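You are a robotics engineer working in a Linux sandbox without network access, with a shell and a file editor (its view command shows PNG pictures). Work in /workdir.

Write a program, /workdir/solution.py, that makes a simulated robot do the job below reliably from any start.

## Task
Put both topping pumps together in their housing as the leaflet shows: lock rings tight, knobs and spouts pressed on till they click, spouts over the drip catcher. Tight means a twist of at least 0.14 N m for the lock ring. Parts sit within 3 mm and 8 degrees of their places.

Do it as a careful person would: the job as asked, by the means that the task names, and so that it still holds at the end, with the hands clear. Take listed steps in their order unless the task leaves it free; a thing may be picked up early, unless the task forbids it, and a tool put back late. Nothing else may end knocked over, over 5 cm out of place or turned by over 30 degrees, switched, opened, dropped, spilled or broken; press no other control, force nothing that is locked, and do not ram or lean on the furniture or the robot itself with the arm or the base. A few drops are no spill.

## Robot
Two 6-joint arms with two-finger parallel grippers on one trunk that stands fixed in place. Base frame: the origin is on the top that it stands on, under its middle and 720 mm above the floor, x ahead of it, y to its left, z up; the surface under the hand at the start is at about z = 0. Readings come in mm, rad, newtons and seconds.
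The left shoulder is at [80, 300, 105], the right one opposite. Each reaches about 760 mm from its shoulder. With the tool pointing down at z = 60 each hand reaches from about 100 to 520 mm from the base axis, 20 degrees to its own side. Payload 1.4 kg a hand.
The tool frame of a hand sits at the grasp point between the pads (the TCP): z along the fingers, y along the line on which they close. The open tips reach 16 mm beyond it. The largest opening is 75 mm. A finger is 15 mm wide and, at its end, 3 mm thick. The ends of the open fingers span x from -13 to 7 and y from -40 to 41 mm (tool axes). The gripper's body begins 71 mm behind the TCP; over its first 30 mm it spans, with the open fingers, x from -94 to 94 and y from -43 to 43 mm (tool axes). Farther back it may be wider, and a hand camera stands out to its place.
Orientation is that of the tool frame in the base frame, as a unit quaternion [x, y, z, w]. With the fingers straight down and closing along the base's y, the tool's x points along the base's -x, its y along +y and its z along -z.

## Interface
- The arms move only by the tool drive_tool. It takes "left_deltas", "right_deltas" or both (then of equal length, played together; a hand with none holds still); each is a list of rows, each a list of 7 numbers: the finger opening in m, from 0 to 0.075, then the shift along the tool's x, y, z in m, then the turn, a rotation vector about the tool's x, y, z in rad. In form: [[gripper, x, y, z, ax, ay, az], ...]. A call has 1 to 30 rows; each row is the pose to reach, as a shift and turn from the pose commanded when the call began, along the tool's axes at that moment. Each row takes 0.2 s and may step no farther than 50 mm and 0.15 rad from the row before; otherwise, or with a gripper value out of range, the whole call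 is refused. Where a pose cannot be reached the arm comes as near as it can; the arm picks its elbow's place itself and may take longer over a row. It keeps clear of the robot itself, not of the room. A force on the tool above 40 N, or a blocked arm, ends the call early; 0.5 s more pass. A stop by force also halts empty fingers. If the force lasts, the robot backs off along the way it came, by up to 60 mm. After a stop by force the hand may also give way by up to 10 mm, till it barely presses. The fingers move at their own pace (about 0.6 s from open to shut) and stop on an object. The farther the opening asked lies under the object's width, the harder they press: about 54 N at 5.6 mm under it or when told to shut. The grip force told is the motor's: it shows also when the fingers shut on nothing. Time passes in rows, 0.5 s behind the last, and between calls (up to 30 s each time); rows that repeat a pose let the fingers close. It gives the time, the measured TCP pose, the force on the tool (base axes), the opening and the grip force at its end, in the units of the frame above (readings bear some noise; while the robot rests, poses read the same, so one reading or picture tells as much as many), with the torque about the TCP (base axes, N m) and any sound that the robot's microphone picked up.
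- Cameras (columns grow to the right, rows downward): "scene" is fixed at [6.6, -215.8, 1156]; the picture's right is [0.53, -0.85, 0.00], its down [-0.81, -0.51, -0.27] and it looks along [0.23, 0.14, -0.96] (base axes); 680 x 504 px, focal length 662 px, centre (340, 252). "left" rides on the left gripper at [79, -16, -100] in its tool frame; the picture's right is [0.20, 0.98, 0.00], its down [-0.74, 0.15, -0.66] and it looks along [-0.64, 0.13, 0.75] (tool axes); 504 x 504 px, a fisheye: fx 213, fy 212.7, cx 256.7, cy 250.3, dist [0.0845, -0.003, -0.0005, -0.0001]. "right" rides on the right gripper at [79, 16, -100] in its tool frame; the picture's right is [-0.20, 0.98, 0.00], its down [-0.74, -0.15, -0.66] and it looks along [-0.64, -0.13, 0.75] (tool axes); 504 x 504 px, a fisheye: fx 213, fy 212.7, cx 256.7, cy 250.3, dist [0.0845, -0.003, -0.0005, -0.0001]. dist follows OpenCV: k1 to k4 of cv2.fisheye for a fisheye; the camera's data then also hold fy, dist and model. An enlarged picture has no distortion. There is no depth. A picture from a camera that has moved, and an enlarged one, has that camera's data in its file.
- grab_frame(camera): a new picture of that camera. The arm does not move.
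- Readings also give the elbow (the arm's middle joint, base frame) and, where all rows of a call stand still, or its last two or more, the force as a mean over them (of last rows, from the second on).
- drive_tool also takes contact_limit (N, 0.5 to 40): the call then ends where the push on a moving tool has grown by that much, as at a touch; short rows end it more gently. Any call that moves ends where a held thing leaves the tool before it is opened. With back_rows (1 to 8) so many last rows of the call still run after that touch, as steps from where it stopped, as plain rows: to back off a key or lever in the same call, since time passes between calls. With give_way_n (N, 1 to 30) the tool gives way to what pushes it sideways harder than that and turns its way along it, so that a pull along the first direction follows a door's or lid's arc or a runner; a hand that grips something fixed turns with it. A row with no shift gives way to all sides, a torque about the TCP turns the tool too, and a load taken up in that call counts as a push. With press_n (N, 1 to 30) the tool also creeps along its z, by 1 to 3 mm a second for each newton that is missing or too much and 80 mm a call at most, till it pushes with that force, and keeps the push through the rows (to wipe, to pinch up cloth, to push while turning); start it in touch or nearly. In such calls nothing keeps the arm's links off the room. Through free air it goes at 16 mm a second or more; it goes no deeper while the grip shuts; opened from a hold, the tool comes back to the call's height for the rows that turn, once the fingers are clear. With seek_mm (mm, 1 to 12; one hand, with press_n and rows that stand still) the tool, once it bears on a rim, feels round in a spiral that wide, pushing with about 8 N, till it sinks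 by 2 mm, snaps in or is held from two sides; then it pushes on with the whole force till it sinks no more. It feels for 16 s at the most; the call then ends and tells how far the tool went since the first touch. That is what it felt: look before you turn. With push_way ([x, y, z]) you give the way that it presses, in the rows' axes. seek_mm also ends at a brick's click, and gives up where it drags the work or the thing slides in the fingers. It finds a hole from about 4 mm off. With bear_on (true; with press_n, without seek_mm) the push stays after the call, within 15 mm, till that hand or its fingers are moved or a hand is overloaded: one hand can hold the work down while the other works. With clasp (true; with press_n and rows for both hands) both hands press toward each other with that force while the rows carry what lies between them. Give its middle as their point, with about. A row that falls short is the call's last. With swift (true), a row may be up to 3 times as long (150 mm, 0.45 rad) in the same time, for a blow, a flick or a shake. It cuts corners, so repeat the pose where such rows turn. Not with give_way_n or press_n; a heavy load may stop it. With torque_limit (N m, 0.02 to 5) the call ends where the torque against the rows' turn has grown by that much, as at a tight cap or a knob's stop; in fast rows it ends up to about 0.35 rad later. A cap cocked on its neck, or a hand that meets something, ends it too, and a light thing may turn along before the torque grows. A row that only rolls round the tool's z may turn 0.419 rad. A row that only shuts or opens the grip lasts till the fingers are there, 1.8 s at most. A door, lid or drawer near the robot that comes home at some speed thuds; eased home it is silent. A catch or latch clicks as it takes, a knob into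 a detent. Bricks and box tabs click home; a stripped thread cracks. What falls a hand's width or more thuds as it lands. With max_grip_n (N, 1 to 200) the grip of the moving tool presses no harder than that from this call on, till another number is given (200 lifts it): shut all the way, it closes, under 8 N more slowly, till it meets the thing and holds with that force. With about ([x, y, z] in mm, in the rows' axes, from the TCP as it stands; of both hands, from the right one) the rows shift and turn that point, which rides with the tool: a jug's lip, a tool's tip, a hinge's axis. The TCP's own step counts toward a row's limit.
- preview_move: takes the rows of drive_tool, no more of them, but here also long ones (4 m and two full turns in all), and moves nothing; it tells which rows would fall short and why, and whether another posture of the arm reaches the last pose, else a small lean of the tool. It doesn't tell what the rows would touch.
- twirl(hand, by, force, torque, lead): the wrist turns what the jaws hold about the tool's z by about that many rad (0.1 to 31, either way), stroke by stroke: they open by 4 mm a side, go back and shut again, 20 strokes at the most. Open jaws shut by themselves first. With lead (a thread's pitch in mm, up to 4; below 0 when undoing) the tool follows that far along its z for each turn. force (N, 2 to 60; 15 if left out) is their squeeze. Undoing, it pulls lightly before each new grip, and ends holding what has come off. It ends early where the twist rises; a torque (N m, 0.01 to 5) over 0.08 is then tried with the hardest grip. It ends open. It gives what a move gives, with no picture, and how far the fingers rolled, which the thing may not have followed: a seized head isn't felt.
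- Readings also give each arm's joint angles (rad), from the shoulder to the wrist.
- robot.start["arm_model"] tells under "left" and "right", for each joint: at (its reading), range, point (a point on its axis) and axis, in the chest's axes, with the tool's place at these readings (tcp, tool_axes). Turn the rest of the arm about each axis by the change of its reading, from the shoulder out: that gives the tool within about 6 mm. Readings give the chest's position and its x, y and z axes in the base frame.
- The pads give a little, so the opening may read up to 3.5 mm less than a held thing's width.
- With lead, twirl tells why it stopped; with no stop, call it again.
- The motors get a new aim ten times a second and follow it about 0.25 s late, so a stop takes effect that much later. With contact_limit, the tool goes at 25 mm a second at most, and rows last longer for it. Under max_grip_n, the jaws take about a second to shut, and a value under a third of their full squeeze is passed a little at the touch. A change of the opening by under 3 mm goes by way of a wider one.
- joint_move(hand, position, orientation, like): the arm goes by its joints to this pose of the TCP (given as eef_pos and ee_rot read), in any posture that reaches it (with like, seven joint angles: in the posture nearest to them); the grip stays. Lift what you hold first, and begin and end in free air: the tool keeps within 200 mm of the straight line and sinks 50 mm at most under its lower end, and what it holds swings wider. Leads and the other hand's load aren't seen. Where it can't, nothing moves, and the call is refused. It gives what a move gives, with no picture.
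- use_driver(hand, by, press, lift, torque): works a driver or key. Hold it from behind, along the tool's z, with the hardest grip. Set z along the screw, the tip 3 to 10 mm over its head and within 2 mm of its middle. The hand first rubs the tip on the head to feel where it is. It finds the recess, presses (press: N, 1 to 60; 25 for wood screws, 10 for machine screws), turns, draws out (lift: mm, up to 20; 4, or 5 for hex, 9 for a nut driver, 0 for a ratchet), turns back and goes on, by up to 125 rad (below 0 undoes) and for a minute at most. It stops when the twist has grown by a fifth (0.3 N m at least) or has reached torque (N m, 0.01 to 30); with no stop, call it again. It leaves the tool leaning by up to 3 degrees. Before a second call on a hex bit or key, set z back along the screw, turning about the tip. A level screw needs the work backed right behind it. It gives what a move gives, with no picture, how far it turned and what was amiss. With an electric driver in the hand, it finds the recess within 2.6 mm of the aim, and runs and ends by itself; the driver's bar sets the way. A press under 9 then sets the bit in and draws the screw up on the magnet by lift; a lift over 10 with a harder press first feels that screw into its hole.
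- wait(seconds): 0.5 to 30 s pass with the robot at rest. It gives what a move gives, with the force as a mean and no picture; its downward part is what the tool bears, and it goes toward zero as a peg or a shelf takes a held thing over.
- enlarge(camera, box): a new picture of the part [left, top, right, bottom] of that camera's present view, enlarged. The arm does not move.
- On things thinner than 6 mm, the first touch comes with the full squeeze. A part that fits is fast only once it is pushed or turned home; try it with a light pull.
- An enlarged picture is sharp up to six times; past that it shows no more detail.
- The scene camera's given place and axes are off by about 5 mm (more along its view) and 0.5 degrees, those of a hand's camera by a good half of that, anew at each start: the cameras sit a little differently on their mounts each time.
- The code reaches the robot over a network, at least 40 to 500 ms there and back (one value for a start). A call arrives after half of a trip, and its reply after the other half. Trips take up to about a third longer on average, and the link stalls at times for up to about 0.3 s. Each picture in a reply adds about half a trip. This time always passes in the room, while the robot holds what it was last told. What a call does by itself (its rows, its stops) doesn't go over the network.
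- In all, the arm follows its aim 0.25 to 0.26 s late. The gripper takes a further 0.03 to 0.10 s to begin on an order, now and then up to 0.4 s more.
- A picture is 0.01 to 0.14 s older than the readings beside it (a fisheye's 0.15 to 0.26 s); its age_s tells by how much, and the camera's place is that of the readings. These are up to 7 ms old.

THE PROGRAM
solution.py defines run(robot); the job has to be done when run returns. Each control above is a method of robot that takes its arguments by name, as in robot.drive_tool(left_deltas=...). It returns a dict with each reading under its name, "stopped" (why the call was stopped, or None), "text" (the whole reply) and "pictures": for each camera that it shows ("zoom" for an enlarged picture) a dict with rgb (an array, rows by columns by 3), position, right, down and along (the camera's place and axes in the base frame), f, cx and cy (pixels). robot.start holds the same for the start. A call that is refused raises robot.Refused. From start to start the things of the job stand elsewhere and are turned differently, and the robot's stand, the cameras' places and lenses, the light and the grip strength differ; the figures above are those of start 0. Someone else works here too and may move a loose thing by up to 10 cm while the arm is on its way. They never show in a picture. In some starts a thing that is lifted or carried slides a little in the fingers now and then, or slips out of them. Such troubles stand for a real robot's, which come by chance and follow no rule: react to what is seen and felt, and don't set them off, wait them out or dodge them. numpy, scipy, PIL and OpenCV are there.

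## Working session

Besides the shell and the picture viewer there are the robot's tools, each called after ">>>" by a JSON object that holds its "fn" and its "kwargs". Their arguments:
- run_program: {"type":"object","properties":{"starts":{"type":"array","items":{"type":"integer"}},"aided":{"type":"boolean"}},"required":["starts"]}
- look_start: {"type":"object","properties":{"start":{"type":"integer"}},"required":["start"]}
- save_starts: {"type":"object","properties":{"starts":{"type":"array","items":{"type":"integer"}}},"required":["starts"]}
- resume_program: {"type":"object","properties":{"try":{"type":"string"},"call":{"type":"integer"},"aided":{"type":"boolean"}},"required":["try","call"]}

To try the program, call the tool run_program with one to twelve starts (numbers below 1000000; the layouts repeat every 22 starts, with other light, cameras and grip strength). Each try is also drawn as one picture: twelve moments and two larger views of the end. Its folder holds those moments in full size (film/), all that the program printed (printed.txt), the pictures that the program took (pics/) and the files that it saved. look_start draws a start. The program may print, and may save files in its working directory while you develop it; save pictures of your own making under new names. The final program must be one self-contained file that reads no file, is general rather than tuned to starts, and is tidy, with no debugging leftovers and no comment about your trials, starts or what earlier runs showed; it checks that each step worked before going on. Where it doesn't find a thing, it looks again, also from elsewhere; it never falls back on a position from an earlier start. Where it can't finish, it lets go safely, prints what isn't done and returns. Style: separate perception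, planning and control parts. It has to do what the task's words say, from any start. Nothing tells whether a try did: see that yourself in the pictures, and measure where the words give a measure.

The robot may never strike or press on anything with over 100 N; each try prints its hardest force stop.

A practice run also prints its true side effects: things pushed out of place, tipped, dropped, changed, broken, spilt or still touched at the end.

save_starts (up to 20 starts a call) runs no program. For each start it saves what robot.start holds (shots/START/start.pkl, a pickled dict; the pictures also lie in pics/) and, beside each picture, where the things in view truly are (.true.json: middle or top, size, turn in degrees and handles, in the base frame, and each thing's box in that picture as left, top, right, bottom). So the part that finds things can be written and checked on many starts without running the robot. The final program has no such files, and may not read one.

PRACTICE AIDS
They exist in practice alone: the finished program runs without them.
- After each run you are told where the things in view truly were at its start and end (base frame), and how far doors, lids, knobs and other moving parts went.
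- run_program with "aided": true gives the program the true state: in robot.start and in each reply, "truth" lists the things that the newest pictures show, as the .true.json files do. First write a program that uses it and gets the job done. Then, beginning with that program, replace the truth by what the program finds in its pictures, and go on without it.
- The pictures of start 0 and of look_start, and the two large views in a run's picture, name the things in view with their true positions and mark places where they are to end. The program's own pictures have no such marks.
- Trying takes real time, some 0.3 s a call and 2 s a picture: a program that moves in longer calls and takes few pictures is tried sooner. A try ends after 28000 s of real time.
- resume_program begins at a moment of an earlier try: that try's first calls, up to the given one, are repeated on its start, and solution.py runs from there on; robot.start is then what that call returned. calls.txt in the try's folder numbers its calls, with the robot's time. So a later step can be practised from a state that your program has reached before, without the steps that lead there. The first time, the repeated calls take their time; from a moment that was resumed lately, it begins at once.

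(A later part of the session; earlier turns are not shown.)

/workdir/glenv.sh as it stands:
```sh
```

```bash
cd /workdir; sed -n 1,330p src/1_perception.py
```

```text
# ======================================================================================================
# PERCEPTION
# ======================================================================================================

class Detector:
    """A U-shaped network that finds the marks in a picture that is free of local stretch."""

    LAYERS = [(3, 12, 16), (3, 64, 32), (3, 32, 48), (1, 192, 64), (3, 64, 32), (3, 32, 64), (1, 256, 64),
              (3, 64, 48), (3, 48, 64), (1, 256, 48), (3, 48, 32), (3, 32, 48), (1, 48, 256), (3, 64, 48),
              (3, 48, 64), (1, 64, 256), (3, 64, 32), (3, 32, 64), (3, 64, 32), (3, 32, 64), (1, 64, 192),
              (3, 48, 32), (3, 32, 48), (1, 48, 96), (1, 96, len(MARKS)), (1, 96, 4 * len(MARKS))]

    def __init__(self):
        data, at, self.layers = lzma.decompress(base64.b64decode(WEIGHTS)), 0, []
        for size, inputs, outputs in self.LAYERS:
            count = size * size * inputs * outputs
            scale, bias = np.frombuffer(data, "<f4", 2 * outputs, at).reshape(2, -1)
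            weights = np.frombuffer(data, "i1", count, at + 8 * outputs).reshape(-1, outputs)
            self.layers.append((size, weights * scale, bias))
            at += 8 * outputs + count

    def features(self, rgb):
        layers = iter(self.layers)

        def linear(x):
            size, weights, bias = next(layers)
            h, w = x.shape[:2]
            if size == 3:
                padded = np.pad(x, ((1, 1), (1, 1), (0, 0)))
                x = np.lib.stride_tricks.sliding_window_view(padded, (3, 3, x.shape[2]))
            return (x.reshape(h * w, -1) @ weights + bias).reshape(h, w, -1)

        def layer(x):
            return np.maximum(linear(x), 0)

        def refine(x):
            return x + linear(layer(x / np.sqrt((x * x).mean(2, keepdims=True) + 0.05)))

        def fold(x):
            h, w = x.shape[0] // 2, x.shape[1] // 2
            return x.reshape(h, 2, w, -1).swapaxes(1, 2).reshape(h, w, -1)

        def unfold(x):
            h, w = x.shape[:2]
            return x.reshape(h, w, 2, -1).swapaxes(1, 2).reshape(2 * h, 2 * w, -1)

        fine = layer(layer(fold(layer(fold((np.sqrt(rgb.astype("f4") / 255 + 0.03) - 0.7) * 4)))))
        middle = refine(linear(fold(fine)))
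        coarse = refine(linear(fold(middle)))
        coarse = refine(coarse + unfold(linear(refine(linear(fold(coarse))))))
        middle = refine(refine(middle + unfold(linear(coarse))))
        fine = fine + unfold(linear(middle))
        features = layer(fine + linear(layer(fine)))
        return features, linear(features)

    def find(self, rgb):
        """For each mark seen: its number, pixel, pixel error, mm per pixel and likelihood."""
        features, heat = self.features(np.pad(rgb, ((0, -rgb.shape[0] % 32), (0, -rgb.shape[1] % 32), (0, 0)), "edge"))
        heat = 1 / (1 + np.exp(-heat.clip(-30, 30)))
        mass = heat[1:, 1:] + heat[1:, :-1] + heat[:-1, 1:] + heat[:-1, :-1]
        row, column, mark = np.nonzero((mass > 0.2) & (mass == cv2.dilate(mass, np.ones((3, 3)))))
        rows, columns = row[:, None] + [0, 0, 1, 1], column[:, None] + [0, 1, 0, 1]
        _, weights, bias = self.layers[-1]
        out = (features[rows, columns] @ weights + bias).reshape(-1, 4, len(MARKS), 4)[np.arange(len(mark)), :, mark]
        out[..., :2] += np.stack([columns, rows], -1)
        total = mass[row, column, mark]
        out = (out * heat[rows, columns, mark[:, None], None]).sum(1) / total[:, None]
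        return mark, out[:, :2] * 4 + 1.5, 0.05 + np.exp(out[:, 2]), np.exp(out[:, 3]), np.minimum(total, 1)


SIGHTING = np.dtype([("mark", int), ("view", int), ("origin", float, 3), ("ray", float, 3), ("blur", float),
                     ("range", float), ("trust", float)])


def camera_pose(picture):
    axes = np.array([picture["right"], picture["down"], picture["along"]]).T
    return rigid(Rotation.from_matrix(axes).as_matrix(), picture["position"])


def lens_radius(picture, angle):
    """How far from the picture's centre, in focal lengths, a ray at this angle to the axis lands."""
    if picture.get("model") == "fisheye":
        return angle * (1 + sum(k * angle ** (2 * i + 2) for i, k in enumerate(picture["dist"])))
    return np.tan(np.minimum(angle, 1.5))


def lens(picture):
    return np.array([picture["f"], picture.get("fy", picture["f"])]), np.array([picture["cx"], picture["cy"]]) - 0.5


def pixels_of(picture, points):
    focal, centre = lens(picture)
    angle = np.arctan2(norm(points[..., :2], axis=-1), points[..., Z])
    return centre + focal * unit(points[..., :2]) * lens_radius(picture, angle)[..., None]


def rays_of(picture, pixels):
    focal, centre = lens(picture)
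    plane, angles = (pixels - centre) / focal, np.linspace(0, 1.5, 1500)
    angle = np.interp(norm(plane, axis=-1), lens_radius(picture, angles), angles)[..., None]
    return np.concatenate([unit(plane) * np.sin(angle), np.cos(angle)], -1)


def in_picture(picture, points, border=0):
    pixels = pixels_of(picture, points)
    inside = (pixels > border) & (pixels < np.array(picture["rgb"].shape[1::-1]) - 1 - border)
    return inside.all(-1) & (unit(points)[..., Z] > 0.45 + border / 250)


def unstretched(picture):
    """The picture as a stereographic fisheye would show it, so that a ball is round everywhere."""
    if picture.get("model") == "fisheye":
        return picture
    height, width = picture["rgb"].shape[:2]
    out = dict(picture, model="fisheye", dist=[1 / 12, 1 / 120])
    outline = pixels_of(out, rays_of(picture, np.mgrid[0:width:9j, 0:height:9j].reshape(2, -1).T))
    out["cx"], out["cy"] = [picture["cx"], picture["cy"]] - outline.min(0)
    grid = np.stack(np.meshgrid(*[np.arange(int(n)) for n in np.ptp(outline, axis=0)]), -1)
    out["rgb"] = cv2.remap(picture["rgb"], pixels_of(picture, rays_of(out, grid)).astype("f4"), None,
                           cv2.INTER_CUBIC, borderMode=cv2.BORDER_REPLICATE)
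    return out


class View:
    """One picture: its marks as rays, and where the camera stood."""

    def __init__(self, number, camera, picture, detector, joints, opening):
        self.number, self.camera, self.picture = number, camera, picture
        self.joints, self.opening = joints, opening
        self.given = self.pose = camera_pose(picture)
        self.own = np.zeros(6)   # what the calibration leaves unexplained, in standard deviations
        self.matches = {}        # thing -> (its marks, their sightings)
        round_picture = unstretched(picture)
        mark, pixel, error, scale, trust = detector.find(round_picture["rgb"])
        seen = np.zeros(len(mark), SIGHTING)
        seen["mark"], seen["view"], seen["trust"], seen["ray"] = mark, number, trust, rays_of(round_picture, pixel)
        pixel_angle = (1 + seen["ray"][:, Z]) / 2 / picture["f"]
        seen["blur"], seen["range"] = 1.6 * error * pixel_angle / np.sqrt(trust), scale / pixel_angle
        self.seen = seen[in_picture(picture, seen["ray"], 4)]

    def sightings(self, of=None):
        """In base axes: the marks that no thing accounts for, and those of the given one."""
        free = np.ones(len(self.seen), bool)
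        for thing, (_, sightings) in self.matches.items():
            free[sightings] = thing is of
        return placed(self.seen[free], self.pose)

    def covers(self, point):
        return in_picture(self.picture, carry(inv(self.pose), point[None]), 15)[0]


def placed(sightings, pose):
    sightings = sightings.copy()
    sightings["origin"], sightings["ray"] = carry(pose, sightings["origin"]), sightings["ray"] @ pose[:3, :3].T
    return sightings


def agreement(points, sightings, slack):
    """From 0 to 1: how well each point lies on its sighting's ray, at the distance that its size suggests."""
    offset = points - sightings["origin"]
    along = np.maximum((offset * sightings["ray"]).sum(-1), 1)
    aside = ((offset ** 2).sum(-1) - along ** 2) / (slack ** 2 + (2 * sightings["blur"] * along) ** 2)
    return np.exp(-0.5 * aside - 0.5 * (np.log(along / sightings["range"]) / 0.3) ** 4)


def lever(offsets):
    """How points at these offsets move under a small step of their frame (n x 3 x 6)."""
    return np.concatenate([np.broadcast_to(np.eye(3), (len(offsets), 3, 3)), np.cross(offsets[:, None], np.eye(3))], -1)


def ray_errors(points, sightings, slack=0.0):
    """The matrices that weigh a point's distance from its ray, less for strays, and those distances."""
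    offset, ray = points - sightings["origin"], sightings["ray"]
    spread = np.sqrt((sightings["blur"] * norm(offset, axis=1)) ** 2 + 0.25 ** 2 + slack ** 2)
    weigh = (np.eye(3) - ray[:, :, None] * ray[:, None]) / spread[:, None, None]
    weigh /= np.sqrt(1 + ((weigh @ offset[..., None]) ** 2).sum(1, keepdims=True) / 5)
    return weigh, (weigh @ offset[..., None])[..., 0]


def best_pairs(points, marks, sightings, slack):
    """Points and sightings that are each other's best match, and how well they agree."""
    if not len(sightings) or not len(points):
        return np.zeros(0, int), np.zeros(0, int), np.zeros(0)
    table = agreement(points[:, None], sightings, slack) * (marks[:, None] == sightings["mark"])
    i, j = np.nonzero((table > 0.05) & (table == table.max(0)) & (table == table.max(1, keepdims=True)))
    return i, j, table[i, j]


def fit_pose(shape, pose, sightings, prior, slacks=(8, 8, 5, 3, 2, 1.5, 1.5)):
    """Fits a thing to sightings, with prior(pose) giving further equations. Gives the pose and its support."""
    sightings = sightings[np.isin(sightings["mark"], shape.mark_ids)]
    by_view = [sightings[sightings["view"] == view] for view in np.unique(sightings["view"])]
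    support = 0.0
    for slack in slacks:
        points, (rows, values), support = carry(pose, shape.marks), prior(pose), 0.0
        for seen in by_view:
            i, j, agree = best_pairs(points, shape.mark_ids, seen, slack)
            weigh, error = ray_errors(points[i], seen[j], (slack - 1.5) / 3)
            rows = np.vstack([rows, (weigh @ lever(points[i] - pose[:3, 3])).reshape(-1, 6)])
            values = np.r_[values, -error.ravel()]
            support += agree @ seen["trust"][j]
        pose = nudged(pose, np.linalg.solve(rows.T @ rows + np.diag([1e-3] * 3 + [2] * 3), rows.T @ values))
    return pose, support


def near_to(expected, spread):
    """The prior that a pose lies within the given spreads of the expected one."""
    return lambda pose: (np.diag(1 / np.array(spread)), step_between(pose, expected) / spread)


def gripped(tool, in_hand):
    """The prior of a held part: it sits in the fingers as before, unless it is clearly seen to have slid."""
    def prior(pose):
        implied = pose @ inv(in_hand)
        error = to_step(inv(tool) @ implied)
        rows = np.kron(np.eye(2), tool[:3, :3].T) @ np.vstack([lever((implied - pose)[None, :3, 3])[0], np.eye(6)[3:]])
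        spread = np.hypot([2, 1, 2, 0.015, 0.03, 0.02], error / 2)
        return rows / spread[:, None], -error / spread
    return prior


class SceneCamera:
    """How the fixed camera differs from its given place."""
    SPREAD = np.array([8, 8, 12, 0.012, 0.012, 0.012])

    def __init__(self):
        self.values = np.zeros(6)

    def pose(self, view, values, own):
        return view.given @ to_pose((values + 0.002 * own) * self.SPREAD)


class HandCamera:
    """How an arm and its camera differ from their readings."""
    SPREAD = np.array([[0.02, 0.02, 0.02, 0.04, 0.04, 0.04],       # each joint's zero,
                       [0.01, 0.01, 0.01, 0.01, 0.01, 0.01],       # the error that grows with its angle,
                       [0.0, 0.1, 0.1, 0.1, 0.1, 0.1],             # and its sag;
                       [3, 3, 3, 0.007, 0.007, 0.007],             # the seats of the camera,
                       [5, 5, 4, 0.006, 0.006, 0.006]]             # of the shoulder,
                      + [[0.5] * 3 + [0.002] * 3] * 6)             # and of the other links and the tool
    PLAY = np.array([0.0015, 0.0015, 0.0015, 0.003, 0.003, 0.003])
    MIDDLE = np.array([0, 0.3, 1.5, 1.0, 0, 0])

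    def __init__(self, hand, mount):
        self.hand, self.given_mount, self.values = hand, mount, np.zeros(self.SPREAD.size)

    def errors(self, values):
        return values.reshape(values.shape[:-1] + (-1, 6)) * self.SPREAD

    @property
    def mount(self):
        return self.given_mount @ to_pose(self.errors(self.values)[3])

    def links(self, joints, values=None, own=0):
        """Where the links and the tool truly are at these readings."""
        errors = self.errors(self.values if values is None else values)
        zero, growth, sag = np.moveaxis(errors[..., :3, :], -2, 0)
        true = joints + zero + growth * (joints - self.MIDDLE) + sag * self.burden(joints) + own * self.PLAY
        flaws = to_pose(errors[..., 4:, :].reshape(-1, 6)).reshape(errors.shape[:-2] + (7, 4, 4))
        return link_poses(self.hand, true, flaws)

    @staticmethod
    def burden(joints):
        """The arm's own weight on each joint, to scale."""
        upper, fore, hand = np.moveaxis(np.cumsum(joints[..., 1:4], -1), -1, 0)
        wrist = np.sin(hand) * (0.5 + 0.5 * np.cos(joints[..., 4]))
        elbow = wrist + 3.5 * np.sin(fore - 0.24)
        return np.stack([0 * hand, (elbow + 6 * np.sin(upper)) / 80, elbow / 80, wrist / 10,
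                         0.05 * np.cos(hand) * np.sin(joints[..., 4]), 0 * hand], -1)

    def pose(self, view, values, own):
        return self.links(view.joints, values, own)[-1] @ self.given_mount @ to_pose(self.errors(values)[..., 3, :])

    def fingertip_equations(self, view):
        """What the fingertips in a view tell about the camera's seat."""
        tips = np.outer([-1, 1], [0, view.opening / 2 + 1.2, 0]) + [0, 0, 16]
        seen = placed(view.seen, self.mount)
        i, j, _ = best_pairs(tips, np.full(2, MARKS.index("fingertip")), seen, 3)
        weigh, error = ray_errors(tips[i], seen[j], 1)
        rows = np.zeros((3 * len(i),) + self.SPREAD.shape)
        slopes = -weigh @ lever(tips[i] - self.mount[:3, 3]) @ np.kron(np.eye(2), self.mount[:3, :3])
        rows[:, 3] = slopes.reshape(-1, 6) * self.SPREAD[3]
        return rows.reshape(-1, self.SPREAD.size), -error.ravel()

    def solve(self, tools):
        """The readings at which the tool truly has these poses."""
        joints = wanted = solve_joints(self.hand, tools)
        for _ in range(3):
            joints = joints + wanted - solve_joints(self.hand, self.links(joints)[-1])
        return joints


class Equations:
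    """Normal equations in the steps of several unknowns, each known by a key."""

    def __init__(self, sizes):
        self.sizes, total = dict(sizes), sum(sizes.values())
        self.normal, self.pull = np.zeros((total, total)), np.zeros(total)

    def columns(self, keys):
        ends = dict(zip(self.sizes, np.cumsum(list(self.sizes.values()))))
        return np.concatenate([np.arange(ends[key] - self.sizes[key], ends[key]) for key in keys])

    def extended(self, keys):
        """A copy with a further pose among its unknowns for each key."""
        other, n = Equations(self.sizes | dict.fromkeys(keys, 6)), len(self.pull)
        other.normal[:n, :n], other.pull[:n] = self.normal, self.pull
        return other

    def add(self, keys, rows, values):
        columns = self.columns(keys)
        self.normal[np.ix_(columns, columns)] += rows.T @ rows
        self.pull[columns] += rows.T @ values

    def eliminate(self, key):
        """Takes an unknown out, and keeps what it tells about the others."""
        gone, kept = self.columns([key]), self.columns([other for other in self.sizes if other is not key])
        tie = self.normal[np.ix_(gone, kept)]
        gain = np.linalg.solve(self.normal[np.ix_(gone, gone)] + 1e-4 * np.eye(6), tie).T
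        self.normal, self.pull = self.normal[np.ix_(kept, kept)] - gain @ tie, self.pull[kept] - gain @ self.pull[gone]
        self.normal = (self.normal + self.normal.T) / 2
        del self.sizes[key]


class World:
    """All that the pictures have shown: where the things are, and where the cameras and hands truly were."""

    def __init__(self, mounts):
        self.detector = Detector()
        self.cameras = {"scene": SceneCamera(), **{hand: HandCamera(hand, mounts[hand]) for hand in HANDS}}
```

```bash
cd /workdir; sed -n 330,630p src/1_perception.py
```

```text
        self.cameras = {"scene": SceneCamera(), **{hand: HandCamera(hand, mounts[hand]) for hand in HANDS}}
        self.doubt = {name: np.eye(len(camera.values)) for name, camera in self.cameras.items()}
        self.memory = Equations({name: len(camera.values) for name, camera in self.cameras.items()})
        self.things, self.views, self.count = [], [], 0
        self.random = np.random.default_rng(0)

    def all(self, kind):
        return [thing for thing in self.things if thing.kind == kind]

    def missing(self):
        return [kind for kind, shape in SHAPES.items() if len(self.all(kind)) < shape.count]

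    def add_view(self, camera, picture, joints=None, opening=None):
        view = View(self.count, camera, picture, self.detector, joints, opening)
        self.count += 1
        self.views.append(view)
        self.register(view)
        return view

    def remember(self, keep=0):
        """Boils all but the newest views down to equations."""
        while len(self.views) > keep:
            view = self.views.pop(0)
            self.memory = self.memory.extended([view])
            self.add_equations(self.memory, view, 0.3)
            self.memory.eliminate(view)

    def loosen(self, thing, pose=None, spread=None, since=None):
        """The thing has moved, or may have: earlier pictures no longer hold it. Without a spread it rests."""
        self.memory.add([thing], *self.prior(thing)(thing.pose))
        self.memory.eliminate(thing)
        self.memory = self.memory.extended([thing])
        thing.pose = thing.pose if pose is None else pose
        thing.belief = spread and (thing.pose, spread)
        thing.since = self.count if since is None else since
        for view in self.views:
            view.matches.pop(thing, None)

    def forget(self, thing):
        self.loosen(thing)
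        self.memory.eliminate(thing)
        self.things.remove(thing)

    def shelves(self):
        """The surfaces above the table that a part may lie on: each a pose and a solid."""
        return ([(board.pose, board.shape.solids[0]) for board in self.all("left board") + self.all("right board")]
                + [(body.pose, body.shape.solids[1]) for body in self.all("body") if body.fitted])

    def floor(self, points):
        """The height of what is under each point."""
        height = np.zeros(points.shape[:-1])
        for pose, solid in self.shelves():
            over = (abs(carry(inv(pose), points)[..., :2] - solid[:2]) < solid[3:5]).all(-1)
            height[over] = pose[Z, 3] + solid[Z] + solid[3 + Z]
        return height

    def resting(self, shape):
        """The prior of a loose thing: it touches what is under it, and mostly rests in one of its usual ways."""
        def prior(pose):
            hull = carry(pose, shape.hull)
            foot = hull[hull[:, Z] < hull[:, Z].min() + 1]
            floors = self.floor(np.vstack([foot + (x, y, 0) for x in (-4, 4) for y in (-4, 4)])) * (not shape.flat)
            drops = floors - foot[:, Z].mean()
            rows = np.vstack([lever(foot - pose[:3, 3]).mean(0)[Z], np.eye(6)[3:5]])
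            values = np.r_[drops[abs(drops).argmin()], np.cross(shape.nearest_rest(pose), UP)[:2]]
            tilt = 1e-4 if len(shape.marks) == 1 else np.hypot(0.008, norm(values[1:]) / 1.8)
            spread = np.array([0.02, 1e-4, 1e-4] if shape.flat else [np.hypot(0.5, min(values[0], 0) / 1.8), tilt, tilt])
            return rows / spread[:, None], values / spread
        return prior

    def prior(self, thing):
        return near_to(*thing.belief) if thing.belief else self.resting(thing.shape)

    def landmarks(self, view):
        """The marks of all things that stood still since this view: owners, numbers, kinds of mark, places."""
        things = [thing for thing in self.things if thing.since <= view.number and not thing.hand]
        return (np.array([thing for thing in things for _ in thing.shape.marks], object),
                np.array([i for thing in things for i in range(len(thing.shape.marks))], int),
                np.array([mark for thing in things for mark in thing.shape.mark_ids], int),
                np.vstack([carry(thing.pose, thing.shape.marks) for thing in things] + [np.zeros((0, 3))]))

    def locate(self, view):
        """Sets a view's pose from the calibration; gives its slopes by the shared and the view's own values."""
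        camera = self.cameras[view.camera]
        values = np.r_[camera.values, view.own]
        values = np.vstack([values, values + 1e-4 * np.eye(len(values))])
        poses = camera.pose(view, values[:, :-6], values[:, -6:])
        view.pose = poses[0]
        return step_between(poses[0], poses[1:]).T / 1e-4

    def register(self, view):
        """Matches a view's marks to the known things, however unsure the camera's pose still is."""
        view.own, view.matches = np.zeros(6), {}
        slopes = self.locate(view)
        doubt = slopes[:, :-6] @ self.doubt[view.camera] @ slopes[:, :-6].T + 2 * slopes[:, -6:] @ slopes[:, -6:].T
        doubt += np.diag([1] * 3 + [1e-5] * 3)
        _, _, marks, points = self.landmarks(view)
        seen = view.sightings()
        i, j = np.nonzero(marks[:, None] == seen["mark"])
        levers = lever(points[i] - view.pose[:3, 3])
        near = agreement(points[i], seen[j], 1.3 * np.sqrt(np.einsum("nij,jk,nik->n", levers, doubt, levers))) > 0.1
        points, seen, levers = points[i[near]], seen[j[near]], levers[near]
        if len(points) < 3:
            return
        weigh, error = ray_errors(points, seen, 1e3)
        rows = weigh @ levers
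        normal, pull = 3e5 * np.swapaxes(rows, 1, 2) @ rows, 3e5 * np.einsum("nij,ni->nj", rows, error)
        picks = self.random.choice(len(points), (400, 3), p=seen["trust"] / seen["trust"].sum())
        steps = np.linalg.solve(normal[picks].sum(1) + inv(doubt), pull[picks].sum(1)[..., None])[..., 0]
        steps[0] = 0
        poses = nudged(view.pose, steps)
        votes = agreement(carry(view.pose @ inv(poses), points), seen, 2.5) @ seen["trust"]
        view.pose = poses[np.argmax(votes - 0.1 * ((steps @ inv(doubt)) * steps).sum(1))]
        self.match(view, 3)
        view.own = np.linalg.lstsq(slopes[:, -6:], step_between(poses[0], view.pose))[0]

    def match(self, view, slack=1.5):
        owners, numbers, marks, points = self.landmarks(view)
        i, j, _ = best_pairs(points, marks, placed(view.seen, view.pose), slack)
        view.matches = {thing: (numbers[i][owners[i] == thing], j[owners[i] == thing])
                        for thing in dict.fromkeys(owners[i])}

    def adjust(self, rounds=3):
        """Bundle adjustment of the things, the calibration and each view, matching the marks anew each round."""
        for slack in np.linspace(1, 0, rounds):
            system = self.memory.extended(self.views)
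            for name, camera in self.cameras.items():
                system.add([name], np.eye(len(camera.values)), -camera.values)
            for thing in self.things:
                system.add([thing], np.diag([0.01] * 3 + [1] * 3), np.zeros(6))
                if thing.shape.symmetry == 0:
                    system.add([thing], np.r_[0, 0, 0, 1e3 * thing.pose[:3, Z]][None], np.zeros(1))
                if not thing.hand:
                    system.add([thing], *self.prior(thing)(thing.pose))
            for view in self.views:
                self.add_equations(system, view, slack)
            doubt = inv(system.normal)
            step = doubt @ system.pull
            self.memory.pull -= self.memory.normal @ step[:len(self.memory.pull)]
            for name, camera in self.cameras.items():
                columns = system.columns([name])
                camera.values, self.doubt[name] = camera.values + step[columns], doubt[np.ix_(columns, columns)]
            for thing in self.things:
                thing.pose = nudged(thing.pose, step[system.columns([thing])])
            for view in self.views:
                view.own = view.own + step[system.columns([view])]
                self.locate(view)
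                self.match(view, 1.5 + slack)

    def add_equations(self, system, view, slack):
        """A view's equations in its camera's values, its own, and the steps of the things that it shows."""
        system.add([view], np.eye(6), -view.own)
        if view.opening is not None:
            system.add([view.camera], *self.cameras[view.camera].fingertip_equations(view))
        if not view.matches:
            return
        slopes = self.locate(view)
        points = [carry(thing.pose, thing.shape.marks[i]) for thing, (i, _) in view.matches.items()]
        seen = placed(view.seen[np.concatenate([j for _, j in view.matches.values()])], view.pose)
        weigh, error = ray_errors(np.vstack(points), seen, slack)
        by_thing = block_diag(*[lever(p - thing.pose[:3, 3]).reshape(-1, 6) for p, thing in zip(points, view.matches)])
        rows = np.concatenate([-lever(np.vstack(points) - view.pose[:3, 3]) @ slopes,
                               by_thing.reshape(len(seen), 3, -1)], -1)
        system.add([view.camera, view, *view.matches], (weigh @ rows).reshape(3 * len(seen), -1), -error.ravel())

    def propose(self, kind, sightings):
        """The best place for a resting thing of this kind among these sightings, and its support."""
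        shape = SHAPES[kind]
        sightings = sightings[np.isin(sightings["mark"], shape.mark_ids)]
        best = None, 0.0
        if sightings["trust"].sum() < enough_support(shape):
            return best
        turns, odds = trial_turns(kind)
        marks = carry(turns, shape.marks)
        heights = marks[..., Z] - carry(turns, shape.hull)[..., Z].min(1, keepdims=True)
        i, j = np.nonzero(shape.mark_ids[:, None] == sightings["mark"])
        groups = np.flatnonzero(np.diff(i, prepend=-1) | np.diff(sightings["view"][j], prepend=-1))
        seeds = sightings[sightings["ray"][:, Z] < -0.1]
        trials = []
        for seed in seeds[np.argsort(seeds["ray"][:, Z] - 3 * seeds["trust"])[:8]]:
            for level in {3.0, LID_LEVEL if self.floor(at_height(seed, np.array([LID_LEVEL + 10])))[0] > 50 else 3.0}:
                for k in np.flatnonzero(shape.mark_ids == seed["mark"]):
                    origins = at_height(seed, heights[:, k] + level) - marks[:, k]
                    agree = agreement(marks[:, i] + origins[:, None], sightings[j], 4 + shape.radius / 12)
                    votes = np.maximum.reduceat(agree * sightings["trust"][j], groups, axis=1).sum(1)
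                    votes *= odds * on_table(origins)
                    trials.append((votes.max(), shift(*origins[votes.argmax()]) @ turns[votes.argmax()]))
        for votes, pose in sorted(trials, key=lambda trial: -trial[0])[:3]:
            if votes > 0.4 * enough_support(shape):
                pose, support = fit_pose(shape, pose, sightings, self.resting(shape))
                if support > max(best[1] * 1.05, enough_support(shape)) and not self.occupied(shape, pose):
                    best = pose, support
        return best

    def occupied(self, shape, pose):
        """Whether a thing with this pose would lie within one of another kind."""
        middle = carry(pose, shape.middle[None])
        return any(solid_distance(carry(inv(other.pose), middle), other.shape.solids)[0] < (other.shape.radius < 80)
                   for other in self.things if other.shape is not shape and not (shape.flat or other.shape.flat))

    def discover(self, views, kinds=SHAPES):
        """Adds the things that are still missing, as far as these views show them."""
        for kind in kinds:
            while kind in self.missing():
                pose, _ = self.propose(kind, sightings_in(views))
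                if pose is None:
                    break
                self.things.append(Thing(kind, pose, views[0].number))
                self.memory = self.memory.extended(self.things[-1:])
                for view in views:
                    self.match(view, 3)

    def revise(self, views):
        """Follows the things that these views show somewhere else than before. Gives them."""
        moved = []
        for thing in self.things:
            if thing.fitted or thing.hand or not any(view.covers(thing.middle) for view in views):
                continue
            seen = sightings_in(views, thing)
            seen = seen[np.isin(seen["mark"], thing.shape.mark_ids)]
            seen = seen[norm(np.cross(thing.middle - seen["origin"], seen["ray"]), axis=1) < 130 + thing.shape.radius]
            to_beat = 1.5 * support_for(thing, views) + 0.3
            if seen["trust"].sum() < to_beat:
                continue
            pose, support = self.propose(thing.kind, seen)
            if support > to_beat and norm(carry(pose, thing.shape.middle[None]) - thing.middle) < 140:
                motion = pose @ inv(thing.pose)
                for part in self.things:
                    if part.fitted and thing.kind == "housing":
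                        self.loosen(part, motion @ part.pose, SEATED, views[0].number)
                self.loosen(thing, pose, since=views[0].number)
                moved.append(thing)
                for view in views:
                    self.match(view, 3)
        return moved

    def follow(self, part, views, prior):
        """Fits a part that is near where it is expected, though not on the table. Gives its support."""
        seen = sightings_in(views, part)
        near, near_support = fit_pose(part.shape, part.pose, seen, prior, (4, 4, 3, 2, 1.5, 1.5))
        far, far_support = fit_pose(part.shape, part.pose, seen, prior, (20, 20, 14, 10, 8, 5, 3, 2, 1.5, 1.5))
        part.pose = far if far_support > 1.3 * near_support + 0.5 else near
        for view in views:
            i, j, _ = best_pairs(carry(part.pose, part.shape.marks), part.shape.mark_ids, placed(view.seen, view.pose), 3)
            if part.hand:
                view.seen = np.delete(view.seen, j)
            self.match(view)
        return max(near_support, far_support)


LID_LEVEL = 113.0
SEATED = (1.5, 1.5, 1.0, 0.01, 0.01, 0.02)   # the spread of a fitted part about its place


def sightings_in(views, of=None):
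    return np.concatenate([view.sightings(of) for view in views])


def support_for(thing, views):
    """About how many of its marks these views show where they should be."""
    support = 0.0
    for view in views:
        seen = view.sightings(thing)
        _, j, agree = best_pairs(carry(thing.pose, thing.shape.marks), thing.shape.mark_ids, seen, 1.5)
        support += agree @ seen["trust"][j]
    return support


def at_height(sighting, heights):
    return sighting["origin"] + np.outer((heights - sighting["origin"][Z]) / sighting["ray"][Z], sighting["ray"])


def enough_support(shape):
    return min(0.65 * len(shape.marks), 2.2)


def on_table(points):
    return (points[..., X] > -150) & (points[..., X] < 700) & (abs(points[..., Y]) < 900)


@cache
def trial_turns(kind):
    """Orientations to try for a thing, and how much each is to be expected."""
    shape = SHAPES[kind]
    ups = list(shape.rests)
    if len(shape.marks) == 1:
        return np.eye(4)[None], np.ones(1)
    if not shape.flat:
        ups += [(turn(Z, side) @ turn(Y, tilt))[:3, Z] for tilt in (0.1, 0.45, 0.9, 1.35, 1.8, 2.25)
                for side in np.arange(1 if shape.symmetry == 0 else 10) * PI / 5]
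    turns = turn(Z, np.arange(24) * PI / 12) @ np.array([levelling(up) for up in ups])[:, None]
    odds = [0.65 if i >= len(shape.rests) else 1 if up[Z] == ups[0][Z] else 0.8 for i, up in enumerate(ups)]
    return turns.reshape(-1, 4, 4), np.repeat(odds, 24)
```

```bash
cd /workdir; cat harness.py; cat stub.py; cat x_ring.py; cat lg.py; cat ed.py
```

```text
"dev harness: logs, checkpoints. cfg.json: until (kind or 'survey'), resume (checkpoint path), extra (module with go(job,W))"
import sys,os,time,pickle,json,traceback,io,shutil,numpy as np
import sol
from sol import *
np.set_printoptions(suppress=True,linewidth=200,precision=1)
NAME={'housing':'pump housing','catcher':'drip catcher','jar':'pump jar','body':'pump body','ball':'valve ball','spring':'return spring','plunger':'plunger','ring':'lock ring','brown knob':'pump knob','red knob':'pump knob','spout':'spout'}
LOG=None;DEPTH=0;W=None;JOB=None
def log(*a): print(f'{W.n:4d} {W.t:6.1f}'+' '*DEPTH,*a,file=LOG,flush=True)
def slim(r):
    r=dict(r);r['pictures']={k:dict(p,rgb=cv2.imencode('.png',np.asarray(p['rgb']))[1].tobytes()) for k,p in r.get('pictures',{}).items()};return r
class Wrap:
    def __init__(s,robot,start=None,n=0):
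        s._r=robot;s.Refused=robot.Refused;s.start=start or robot.start;s.n=n;s.t=0;s.f=open('calls.pkl','wb');s.truth=robot.start.get('truth') or []
        pickle.dump((n,'start',{},s.start),s.f)
    def __getattr__(s,name):
        def call(**kw):
            try: r=getattr(s._r,name)(**kw)
            except s.Refused as e: log('REFUSED',name,e);raise
            s.n+=1;s.t=r.get('time_s',s.t);pickle.dump((s.n,name,kw,slim(r)),s.f);s.f.flush()
            s.truth=r.get('truth') or []
            if name not in('grab_frame','enlarge'):
                for h in HANDS:
                    if h+'_deltas' in kw or kw.get('hand')==h:
                        o={k:v for k,v in kw.items() if 'deltas' not in k}
                        snd=[l for l in r['text'].split('\n') if not l.startswith(('left_','right_','left joints allow','right joints allow','time_s','chest','truth')) and l.strip()]
                        log('.',h[0],len(kw.get(h+'_deltas',[])),o or '',np.array(r[h+'_eef_pos']),'F',np.array(r.get(h+'_mean force',r[h+'_ft_force'])),'T',r[h+'_ft_torque'],'w',r[h+'_width'],r['stopped'] or '',' | '.join(snd)[:300])
            return r
        return call
def true_of(t):
    c=[u for u in W.truth if u['name']==NAME.get(t.kind)]
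    if c:
        u=min(c,key=lambda u:norm(u['centre']-t.middle))
        if norm(u['centre']-t.middle)<60: return u
def gauge(world):
    "planar motion that takes truth into the world frame"
    P=[(t.middle,np.array(u['centre'])) for t in world.things if not t.hand and t.kind!='spout' for u in [true_of(t)] if u]
    if len(P)<3: return np.eye(4)
    a,b=map(np.array,zip(*P));w=np.ones(len(a))
    for k in range(8):
        ma,mb=w@a/w.sum(),w@b/w.sum();A,B=a-ma,b-mb
        G=shift(*ma[:2])@turn(Z,np.arctan2(w@(B[:,0]*A[:,1]-B[:,1]*A[:,0]),w@(A*B)[:,:2].sum(1)))@shift(*-mb[:2])
        w=1/(1+(norm(carry(G,b)-a,axis=1)/2)**2)
    return G
def errors(world,least=0):
    G=gauge(world);out=[]
    for t in world.things:
        u=true_of(t)
        if u:
            e=t.middle-carry(G,np.array([u['centre']]))[0];d=np.degrees(lean(t.pose))
            if t.hand or norm(e)>least: out.append(f"{'*'*bool(t.hand)}{t.kind} {e} {d:.0f}/{u['tilt']}")
        elif not least or t.hand: out.append(f"{t.kind} @{t.middle.round()} {np.degrees(lean(t.pose)):.0f}")
    return '; '.join(out)
def show(a):
    if isinstance(a,Move): return f"<{a.part.kind} {a.hand} from {a.part.middle.round()} to {a.place.pose[:3,3].round()} w{a.grasp['width']} g{a.grasp['pose'][:3,3]} gz{a.grasp['pose'][:3,2]} tilt {180-np.degrees(lean(a.take)):.0f}/{180-np.degrees(lean(a.give)):.0f}>"
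    if isinstance(a,(Thing,Step)): return a.kind
    if isinstance(a,np.ndarray): return str(a[:3,3] if a.shape==(4,4) else a) if a.size<17 else '..'
    return str(a) if isinstance(a,(str,int,float,bool,np.number,np.bool_)) else '_'
class Saver(pickle.Pickler):
    def persistent_id(s,o):
        if isinstance(o,Wrap): return 'robot'
        if isinstance(o,Detector): return 'det'
        if isinstance(o,np.ndarray) and o.dtype==np.uint8 and o.ndim==3: return o.shape
class Loader(pickle.Unpickler):
    def persistent_load(s,k): return W if k=='robot' else Detector() if k=='det' else np.broadcast_to(np.uint8(0),k)
def load(path): return Loader(open(path,'rb')).load()
def checkpoint(job): Saver(open(f'ck{W.n}.pkl','wb')).dump(job)
def trace(cls,name,before=None,after=None):
    f=getattr(cls,name,None)
    if not f: return
    def g(self,*a,**k):
        global DEPTH
        if before: before(self)
        log(name,*map(show,a));DEPTH+=1;t0=time.process_time()
        try: r=f(self,*a,**k)
        except Setback as e:
            if not getattr(e,'told',0): log('SETBACK',e);e.told=1
            raise
        finally: DEPTH-=1
        if after: after(self,r)
        if isinstance(r,(bool,np.bool_,float,str)) and r is not True: log('->',name,r)
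        return r
    setattr(cls,name,g)
def dump_view(world,v):
    pickle.dump(dict(call=v.call,cam=v.camera,pose=v.pose,n=sum(len(i) for i,j in v.matches.values()),opening=v.width,tools=v.tools,mount=world.cameras[v.camera].mount if v.camera!='scene' else None,
        things=[(t.kind,t.pose if t in world.things and t.since<=v.number and not t.hand else p,h,f) for t,p,h,f in v.snap]+[(t.kind,t.pose,None,t.fitted) for t in world.things if t.since<=v.number and all(t is not s[0] for s in v.snap)]),VF);VF.flush()
def instrument():
    for n in 'travel back_off inspect search post_watcher take let_go align set_down put_in insert check_seat recover finish press_home stroke'.split()+CFG.get('trace',[]): trace(Assembly,n)
    def snap(s,views):
        for v in views: v.snap=[(t,t.pose,t.hand,t.fitted) for t in s.world.things]
        log('seen',[f'{v.camera[0]}{sum(len(i) for i,j in v.matches.values())}' for v in views],errors(s.world,3))
    trace(Assembly,'look',after=snap)
    def done(s,r):
        if 'leaflet' in s.world.missing() and CFG.get('hack'):
            m=np.mean([t.middle for t in s.world.things if 'board' in t.kind],0);t=Thing('leaflet',shift(m[0]+245,m[1])@turn(Z,-PI/2),s.world.count);s.world.things.append(t);s.world.memory=s.world.memory.extended([t])
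        log('survey',to_step(gauge(s.world))*[1,1,1,1e3,1e3,1e3],errors(s.world),'MISSING',s.world.missing());checkpoint(s)
        if CFG.get('until')=='survey': raise Stop
    trace(Assembly,'survey',after=done)
    trace(Assembly,'make_move',before=checkpoint);trace(Assembly,'tighten',before=checkpoint)
    for n in CFG.get('ck',[]): trace(Assembly,n,before=checkpoint)
    f=Assembly.persist
    def persist(s,kind,*a):
        if kind==CFG.get('until'): raise Stop
        return f(s,kind,*a)
    Assembly.persist=persist
    if 'steps' in CFG: STEPS[:]=[replace(s,sides=tuple(x for x in s.sides if x in CFG.get('sides',(-1,0,1)))) for s in STEPS if s.kind in CFG['steps']]
    av=World.add_view
    def add_view(w,*a,**k):
        v=av(w,*a,**k);v.call=W.n;v.snap=[(t,t.pose,t.hand,t.fitted) for t in w.things if w.count>40];v.tools={h:(JOB.rig.joints(h),JOB.rig.width(h)) for h in HANDS};v.width=None if v.camera=='scene' else JOB.rig.width(v.camera);return v
    World.add_view=add_view
    rm=World.remember
    def remember(w,keep=0):
        for v in w.views[:len(w.views)-keep]*(len(w.views)>keep): dump_view(w,v)
        rm(w,keep)
    World.remember=remember
    pm=sol.plan_move
    def plan(*a,**k):
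        t0=time.process_time();m=pm(*a,**k);log('plan',show(m),f'{time.process_time()-t0:.1f}s');return m
    sol.plan_move=plan
class Stop(Exception): pass
def run(robot):
    global LOG,W,CFG,VF,JOB
    CFG=json.load(open('/workdir/cfg.json'));LOG=open('log.txt','w');VF=open('views.pkl','wb');instrument()
    if CFG.get('resume'):
        p='/workdir/runs/'+CFG['resume'];W=Wrap(robot,pickle.load(open(os.path.dirname(p)+'/calls.pkl','rb'))[3],int(p.split('/ck')[1][:-4]));JOB=job=load(p);job.rig.reading={**job.rig.reading,**robot.start};Assembly.survey=lambda s:None
    else: W=Wrap(robot);JOB=job=Assembly(W)
    if CFG.get('hack'):
        f=Assembly.search;Assembly.search=lambda s,kind,near=None:False if kind in('red knob','brown knob','spout') else f(s,kind,near)
    if 'patience' in CFG: Assembly.PATIENCE=CFG['patience']
    try:
        if CFG.get('extra'): __import__(CFG['extra']).go(job,W,log)
        else: job.assemble()
    except Stop: pass
    except Exception: traceback.print_exc(file=LOG);print(traceback.format_exc().splitlines()[-1])
    try:
        if CFG.get('until')!='survey': job.finish()
    except Exception: traceback.print_exc(file=LOG)
    job.world.remember();log('END cpu',time.process_time(),len(job.fitted));print('fitted',len(job.fitted),'missing',job.world.missing())
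import os,sys
os.environ['OPENBLAS_NUM_THREADS']='1'
sys.path.insert(0,'/workdir')
from harness import run
from sol import *
import sol
def go(job,W,log):
    ins=Assembly.insert;rng=np.random.default_rng(3)
    def insert(s,move,height,depth):
        h=move.hand;rig=s.rig
        def z(): return round(s.tool(h)[Z,3]-move.give[Z,3],1)
        if move.part.kind=='ring' and move.place.base and move.place.base.kind=='body':
            for k in range(18):
                s.align(move,height)
                m=['seek','tilt','wobble'][k%3];r=[0,1.5,3][k//3%3];a=rng.uniform(0,7);off=r*np.array([np.cos(a),np.sin(a)])
                G=shift(*off)@move.give;c=move.place.pose[:3,3]+[*off,0]
                s.reach(h,shift(z=height)@G,shift(z=2)@G,speed=25,free=False);z0=z()
                def tilted(ang,t,d,dz): return shift(*c)@shift(z=dz)@turn(Z,ang)@shift(x=d)@turn(Y,t)@turn(Z,-ang)@shift(*-c)@G
                if z0>3.8:
                  try:
                    if m=='seek': rig.seek(h,-s.tool(h)[Z,:3])
                    elif m=='tilt':
                        b=rng.uniform(0,7)
                        s.reach(h,tilted(b,.1,3.5,11),tilted(b,.1,3.5,3),tilted(b,.1,-4,2),tilted(b,0,-3,0),tilted(b,0,0,-2),speed=25,free=False)
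                    else:
                        t=np.linspace(0,1,60);amp=np.interp(t,[0,.3,.8,1],[0,1,1,0])
                        T=np.array([tilted(b,.05*e,-4*e,dz) for b,e,dz in zip(t*4*PI,amp,3-5*t)])
                        rig.move({h:s.joints_for(h,T)},35,.2,False)
                  except Setback as e: log('EXC',e)
                z1=z();log('TRIAL',m,r,'z0',z0,'z1',z1,'xy',(s.tool(h)-move.give)[:2,3])
                s.reach(h,shift(z=height-z1)@s.tool(h));log('after lift',z(),'lag',rig.lag[h]*1e3)
                s.reach(h,shift(z=height)@move.give)
        if move.part.kind=='spout' and move.place.base and move.place.base.kind=='body':
            s.align(move,height);s.reach(h,shift(z=height)@move.give,shift(z=4)@move.give,speed=25,free=False);log('SPOUT z0',z())
            if z()>7: rig.seek(h,-s.tool(h)[Z,:3]);log('SPOUT z1',z(),(s.tool(h)-move.give)[:2,3])
            if z()<7: return
        return ins(s,move,height,depth)
    Assembly.insert=insert
    try: job.assemble()
    except Setback as e: log('FAILED',e)
    if 1 in job.tight:
        for tw in (.35,.55,.9):
            sol.TWIST=tw;job.fitted['ring',1].screwed=1.1*THREAD+20;job.tighten(1,0)
"lg.py RUN FROM TO [kinds]: condensed log"
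import sys,re;from rl import rundir
a,b=int(sys.argv[2]),int(sys.argv[3]);kinds=sys.argv[4:];cur=''
for l in open(rundir(sys.argv[1])+'/log.txt'):
    m=re.match(r'\s*(\d+)\s+([\d.]+)(.*)',l)
    if not m:
        if a<=n<=b and not re.match(r'\s*[~^]+$',l): print(l.rstrip()[:150])
        continue
    n=int(m[1]);t=m[3].strip()
    if t.startswith('make_move'): cur=t[10:].split(' _')[0]
    if not a<=n<=b or t.startswith(('look','travel','post_w','back_off','make_move','recover')): continue
    if t.startswith('seen'):
        h,r=t.split(']',1);t=h.replace("'",'').replace(',','')+'] '+'; '.join(x.strip() for x in r.split(';') if '*' in x or any(x.strip().startswith(k) for k in kinds+[cur]))
    if t.startswith(('take','put_in','align','check_seat','set_down','press_home','insert')): t=re.sub('<.*>','',t)
    if t.startswith('.') and 'T' not in kinds: t=re.sub(r' T \[.*?\]','',t)
    print(n,re.sub(r'\[ ','[',re.sub(' +',' ',t)))
def ed(f,*pairs):
    f={'m':'src/0_models.py','v':'src/1_perception.py','p':'src/2_planning.py','c':'src/3_control.py','t':'src/4_task.py'}.get(f,f);f='/workdir/'+f;s=open(f).read()
    for a,b in zip(pairs[::2],pairs[1::2]):
        if '…' in a:
            x,y=a.split('…');assert s.count(x)==1,(s.count(x),x);i=s.index(x);j=s.index(y,i+len(x));s=s[:i]+b+s[j:]   # keeps y
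        else: assert s.count(a)==1,(s.count(a),a);s=s.replace(a,b)
    open(f,'w').write(s)
```

```bash
cd /workdir; grep -n "C\[call\]\|C\[v" label.py | head; grep -h -A3 "seek_mm" runs/016_*/log.txt | cut -c1-420 | head -40
```

```text
53:        raw=pic(run,C[v['call']]);v['ok'],v['stray']=check(v,C[v['call']][3].get('truth') or []);seen=sol.placed(sol.View(0,'',raw,det,None,None).seen,v['pose']);v['fit']=0
61:        raw=pic(run,C[v['call']]);p=dict(sol.unstretched(raw),raw=raw);L,lost=labels(p,v,v['ok'],cams,v['stray']);w=L[:,5]*(L[:,4]>0)/np.maximum(L[:,3],.5)**2;hw=np.array(p['rgb'].shape[1::-1])
 167  251.4   . r 1 {'press_n': 5, 'seek_mm': 5, 'push_way': [0.3382266665338283, 0.00823830718577139, 0.9410286139858489]} [ 350.  -276.   148.6] F [-0.6 -0.5  6.7] T [-0.12, 0.13, 0.04] w 45.4  the right tool went since the first touch: [-0.9, -1.1, -0.7]
 167  251.4   TRIAL seek 0 z0 4.6 z1 -0.3 xy [-2.4  0.5]
 168  252.6   . r 3  [ 348.2 -276.5  149.2] F [ 0.8  0.  -4.6] T [-0.04, -0.18, 0.0] w 45.4  
 168  252.6   after lift 0.6 lag [  0.1 -13.3 -18.6  13.1  -3.9   0. ]
--
 238  341.8   . r 1 {'press_n': 5, 'seek_mm': 5, 'push_way': [0.34656191193914404, 0.003926751234933111, 0.9380188813759687]} [ 351.6 -281.5  149.9] F [-0.8 -0.1  3.5] T [-0.1, 0.3, 0.03] w 44.8  the right tool went since the first touch: [-0.9, -4.2, -3.5]
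 238  341.8   TRIAL seek 0 z0 6.9 z1 1.6 xy [ 0.5 -4.8]
 239  343.6   . r 6  [ 361.7 -284.4  173.7] F [-0.6  0.4 -4.3] T [0.03, -0.03, 0.02] w 44.8  
 239  343.6   after lift 25.7 lag [ -4.4 -15.6 -33.8 -30.8  -5.   -4.4]
--
 197  271.7   . r 1 {'press_n': 5, 'seek_mm': 5, 'push_way': [0.34245028403707767, -0.0004561321939050552, 0.9395358401393459]} [ 349.4 -180.1  158.5] F [-0.5  0.2  6.6] T [0.02, 0.09, -0.01] w 46.0  the right tool went since the first touch: [0.7, -2.7, -4.8]
 197  271.7   TRIAL seek 0 z0 4.2 z1 -2.5 xy [ 1.  -4.7]
 198  273.1   . r 4  [ 348.7 -181.5  159.2] F [ 1.5  3.  -2.4] T [0.07, -0.11, -0.11] w 46.0  
 198  273.1   after lift -1.1 lag [ -1.1 -18.6 -17.3  13.8   1.7  -1.8]
--
 166  228.7   . l 1 {'press_n': 5, 'seek_mm': 5, 'push_way': [0.34697999657191203, 0.004243163475318525, 0.937862931105968]} [244.   31.5 153.4] F [ 0.1 -0.6  5.5] T [-0.03, 0.01, -0.02] w 45.6 stopped in row 1 (left hand): it sank and bears again, or is held from two sides; the commanded pose is now the measured one the left tool went since the first touch: [1.7, -2.3, -6.6] | stopped in row 1 (left hand): it sank a
 166  228.7   TRIAL seek 0 z0 9.8 z1 3.4 xy [ 2.  -2.5]
 167  230.0   . l 3  [244.6  31.6 164.8] F [-0.9  0.1 -0.9] T [-0.02, 0.0, 0.0] w 45.6  
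 167  230.0   after lift 15.0 lag [  0.9   7.9 -13.9   9.4  -0.    2.1]
--
 187  262.6   . l 1 {'press_n': 5, 'seek_mm': 5, 'push_way': [0.34618009164618957, 0.0017580059825226403, 0.9381664316968504]} [244.9  32.  153.1] F [-0.2 -0.3  5.9] T [-0.04, 0.02, 0.01] w 45.6 stopped in row 1 (left hand): it sank and bears again, or is held from two sides; the commanded pose is now the measured one the left tool went since the first touch: [2.4, -3.1, -6.5] | stopped in row 1 (left hand): it sank 
 187  262.6   TRIAL seek 1.5 z0 5.6 z1 -0.8 xy [ 3.3 -3. ]
 188  264.1   . l 4  [244.4  33.9 167.7] F [-0.2  1.  -1.1] T [-0.04, -0.03, -0.02] w 45.6  
 188  264.1   after lift 14.4 lag [ 0.4  3.  -6.1  1.7  3.4 -1.4]
--
 228  324.4   . l 1 {'press_n': 5, 'seek_mm': 5, 'push_way': [0.3456406674629901, -1.86432595898322e-05, 0.9383669477598661]} [244.5  32.1 152.7] F [-0.3  0.1  5.7] T [0.01, -0.01, -0.05] w 45.6 stopped in row 1 (left hand): it sank and bears again, or is held from two sides; the commanded pose is now the measured one the left tool went since the first touch: [2.4, -2.4, -7.0] | stopped in row 1 (left hand): it sank 
 228  324.4   TRIAL seek 0 z0 5.8 z1 -1.6 xy [ 2.6 -2.9]
 229  325.9   . l 4  [243.8  31.8 168.3] F [-0.5  1.5 -1.3] T [-0.04, -0.01, -0.04] w 45.6  
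 229  325.9   after lift 14.3 lag [ 1.6  2.2 -6.7  4.3  5.6  0.1]
--
 249  362.6   . l 1 {'press_n': 5, 'seek_mm': 5, 'push_way': [0.3503244698250512, -0.003064837299498544, 0.9366233888891113]} [243.4  32.9 152.4] F [0.2 0.  6. ] T [-0.02, -0.04, 0.04] w 45.6 stopped in row 1 (left hand): it sank and bears again, or is held from two sides; the commanded pose is now the measured one the left tool went since the first touch: [0.8, -2.8, -6.9] | stopped in row 1 (left hand): it sank and
 249  362.6   TRIAL seek 1.5 z0 5.1 z1 -1.1 xy [ 1.3 -1.8]
 250  363.9   . l 3  [241.8  36.4 165.8] F [-0.7  0.2 -1. ] T [0.01, -0.02, 0.04] w 45.6  
 250  363.9   after lift 12.0 lag [ 2.3 -2.1 -0.5 -7.6  4.4  0.1]
--
 268  391.5   . l 1 {'press_n': 5, 'seek_mm': 5, 'push_way': [0.33551106622538535, -0.0002945461267259675, 0.9420362188806142]} [243.1  33.5 151.2] F [-0.1 -0.1  6.1] T [-0.06, -0.07, 0.0] w 45.6 stopped in row 1 (left hand): it sank and bears again, or is held from two sides; the commanded pose is now the measured one the left tool went since the first touch: [2.8, -2.9, -8.2] | stopped in row 1 (left hand): it sank
 268  391.5   TRIAL seek 3 z0 4.6 z1 -4.1 xy [ 1.8 -1.3]
 269  393.0   . l 4  [243.9  32.6 169.1] F [ 0.9 -0.6  0.8] T [-0.01, 0.04, 0.0] w 45.6  
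 269  393.0   after lift 14.0 lag [ 0.9  0.3 -5.9 -2.6  3.4 -1.3]
--
```

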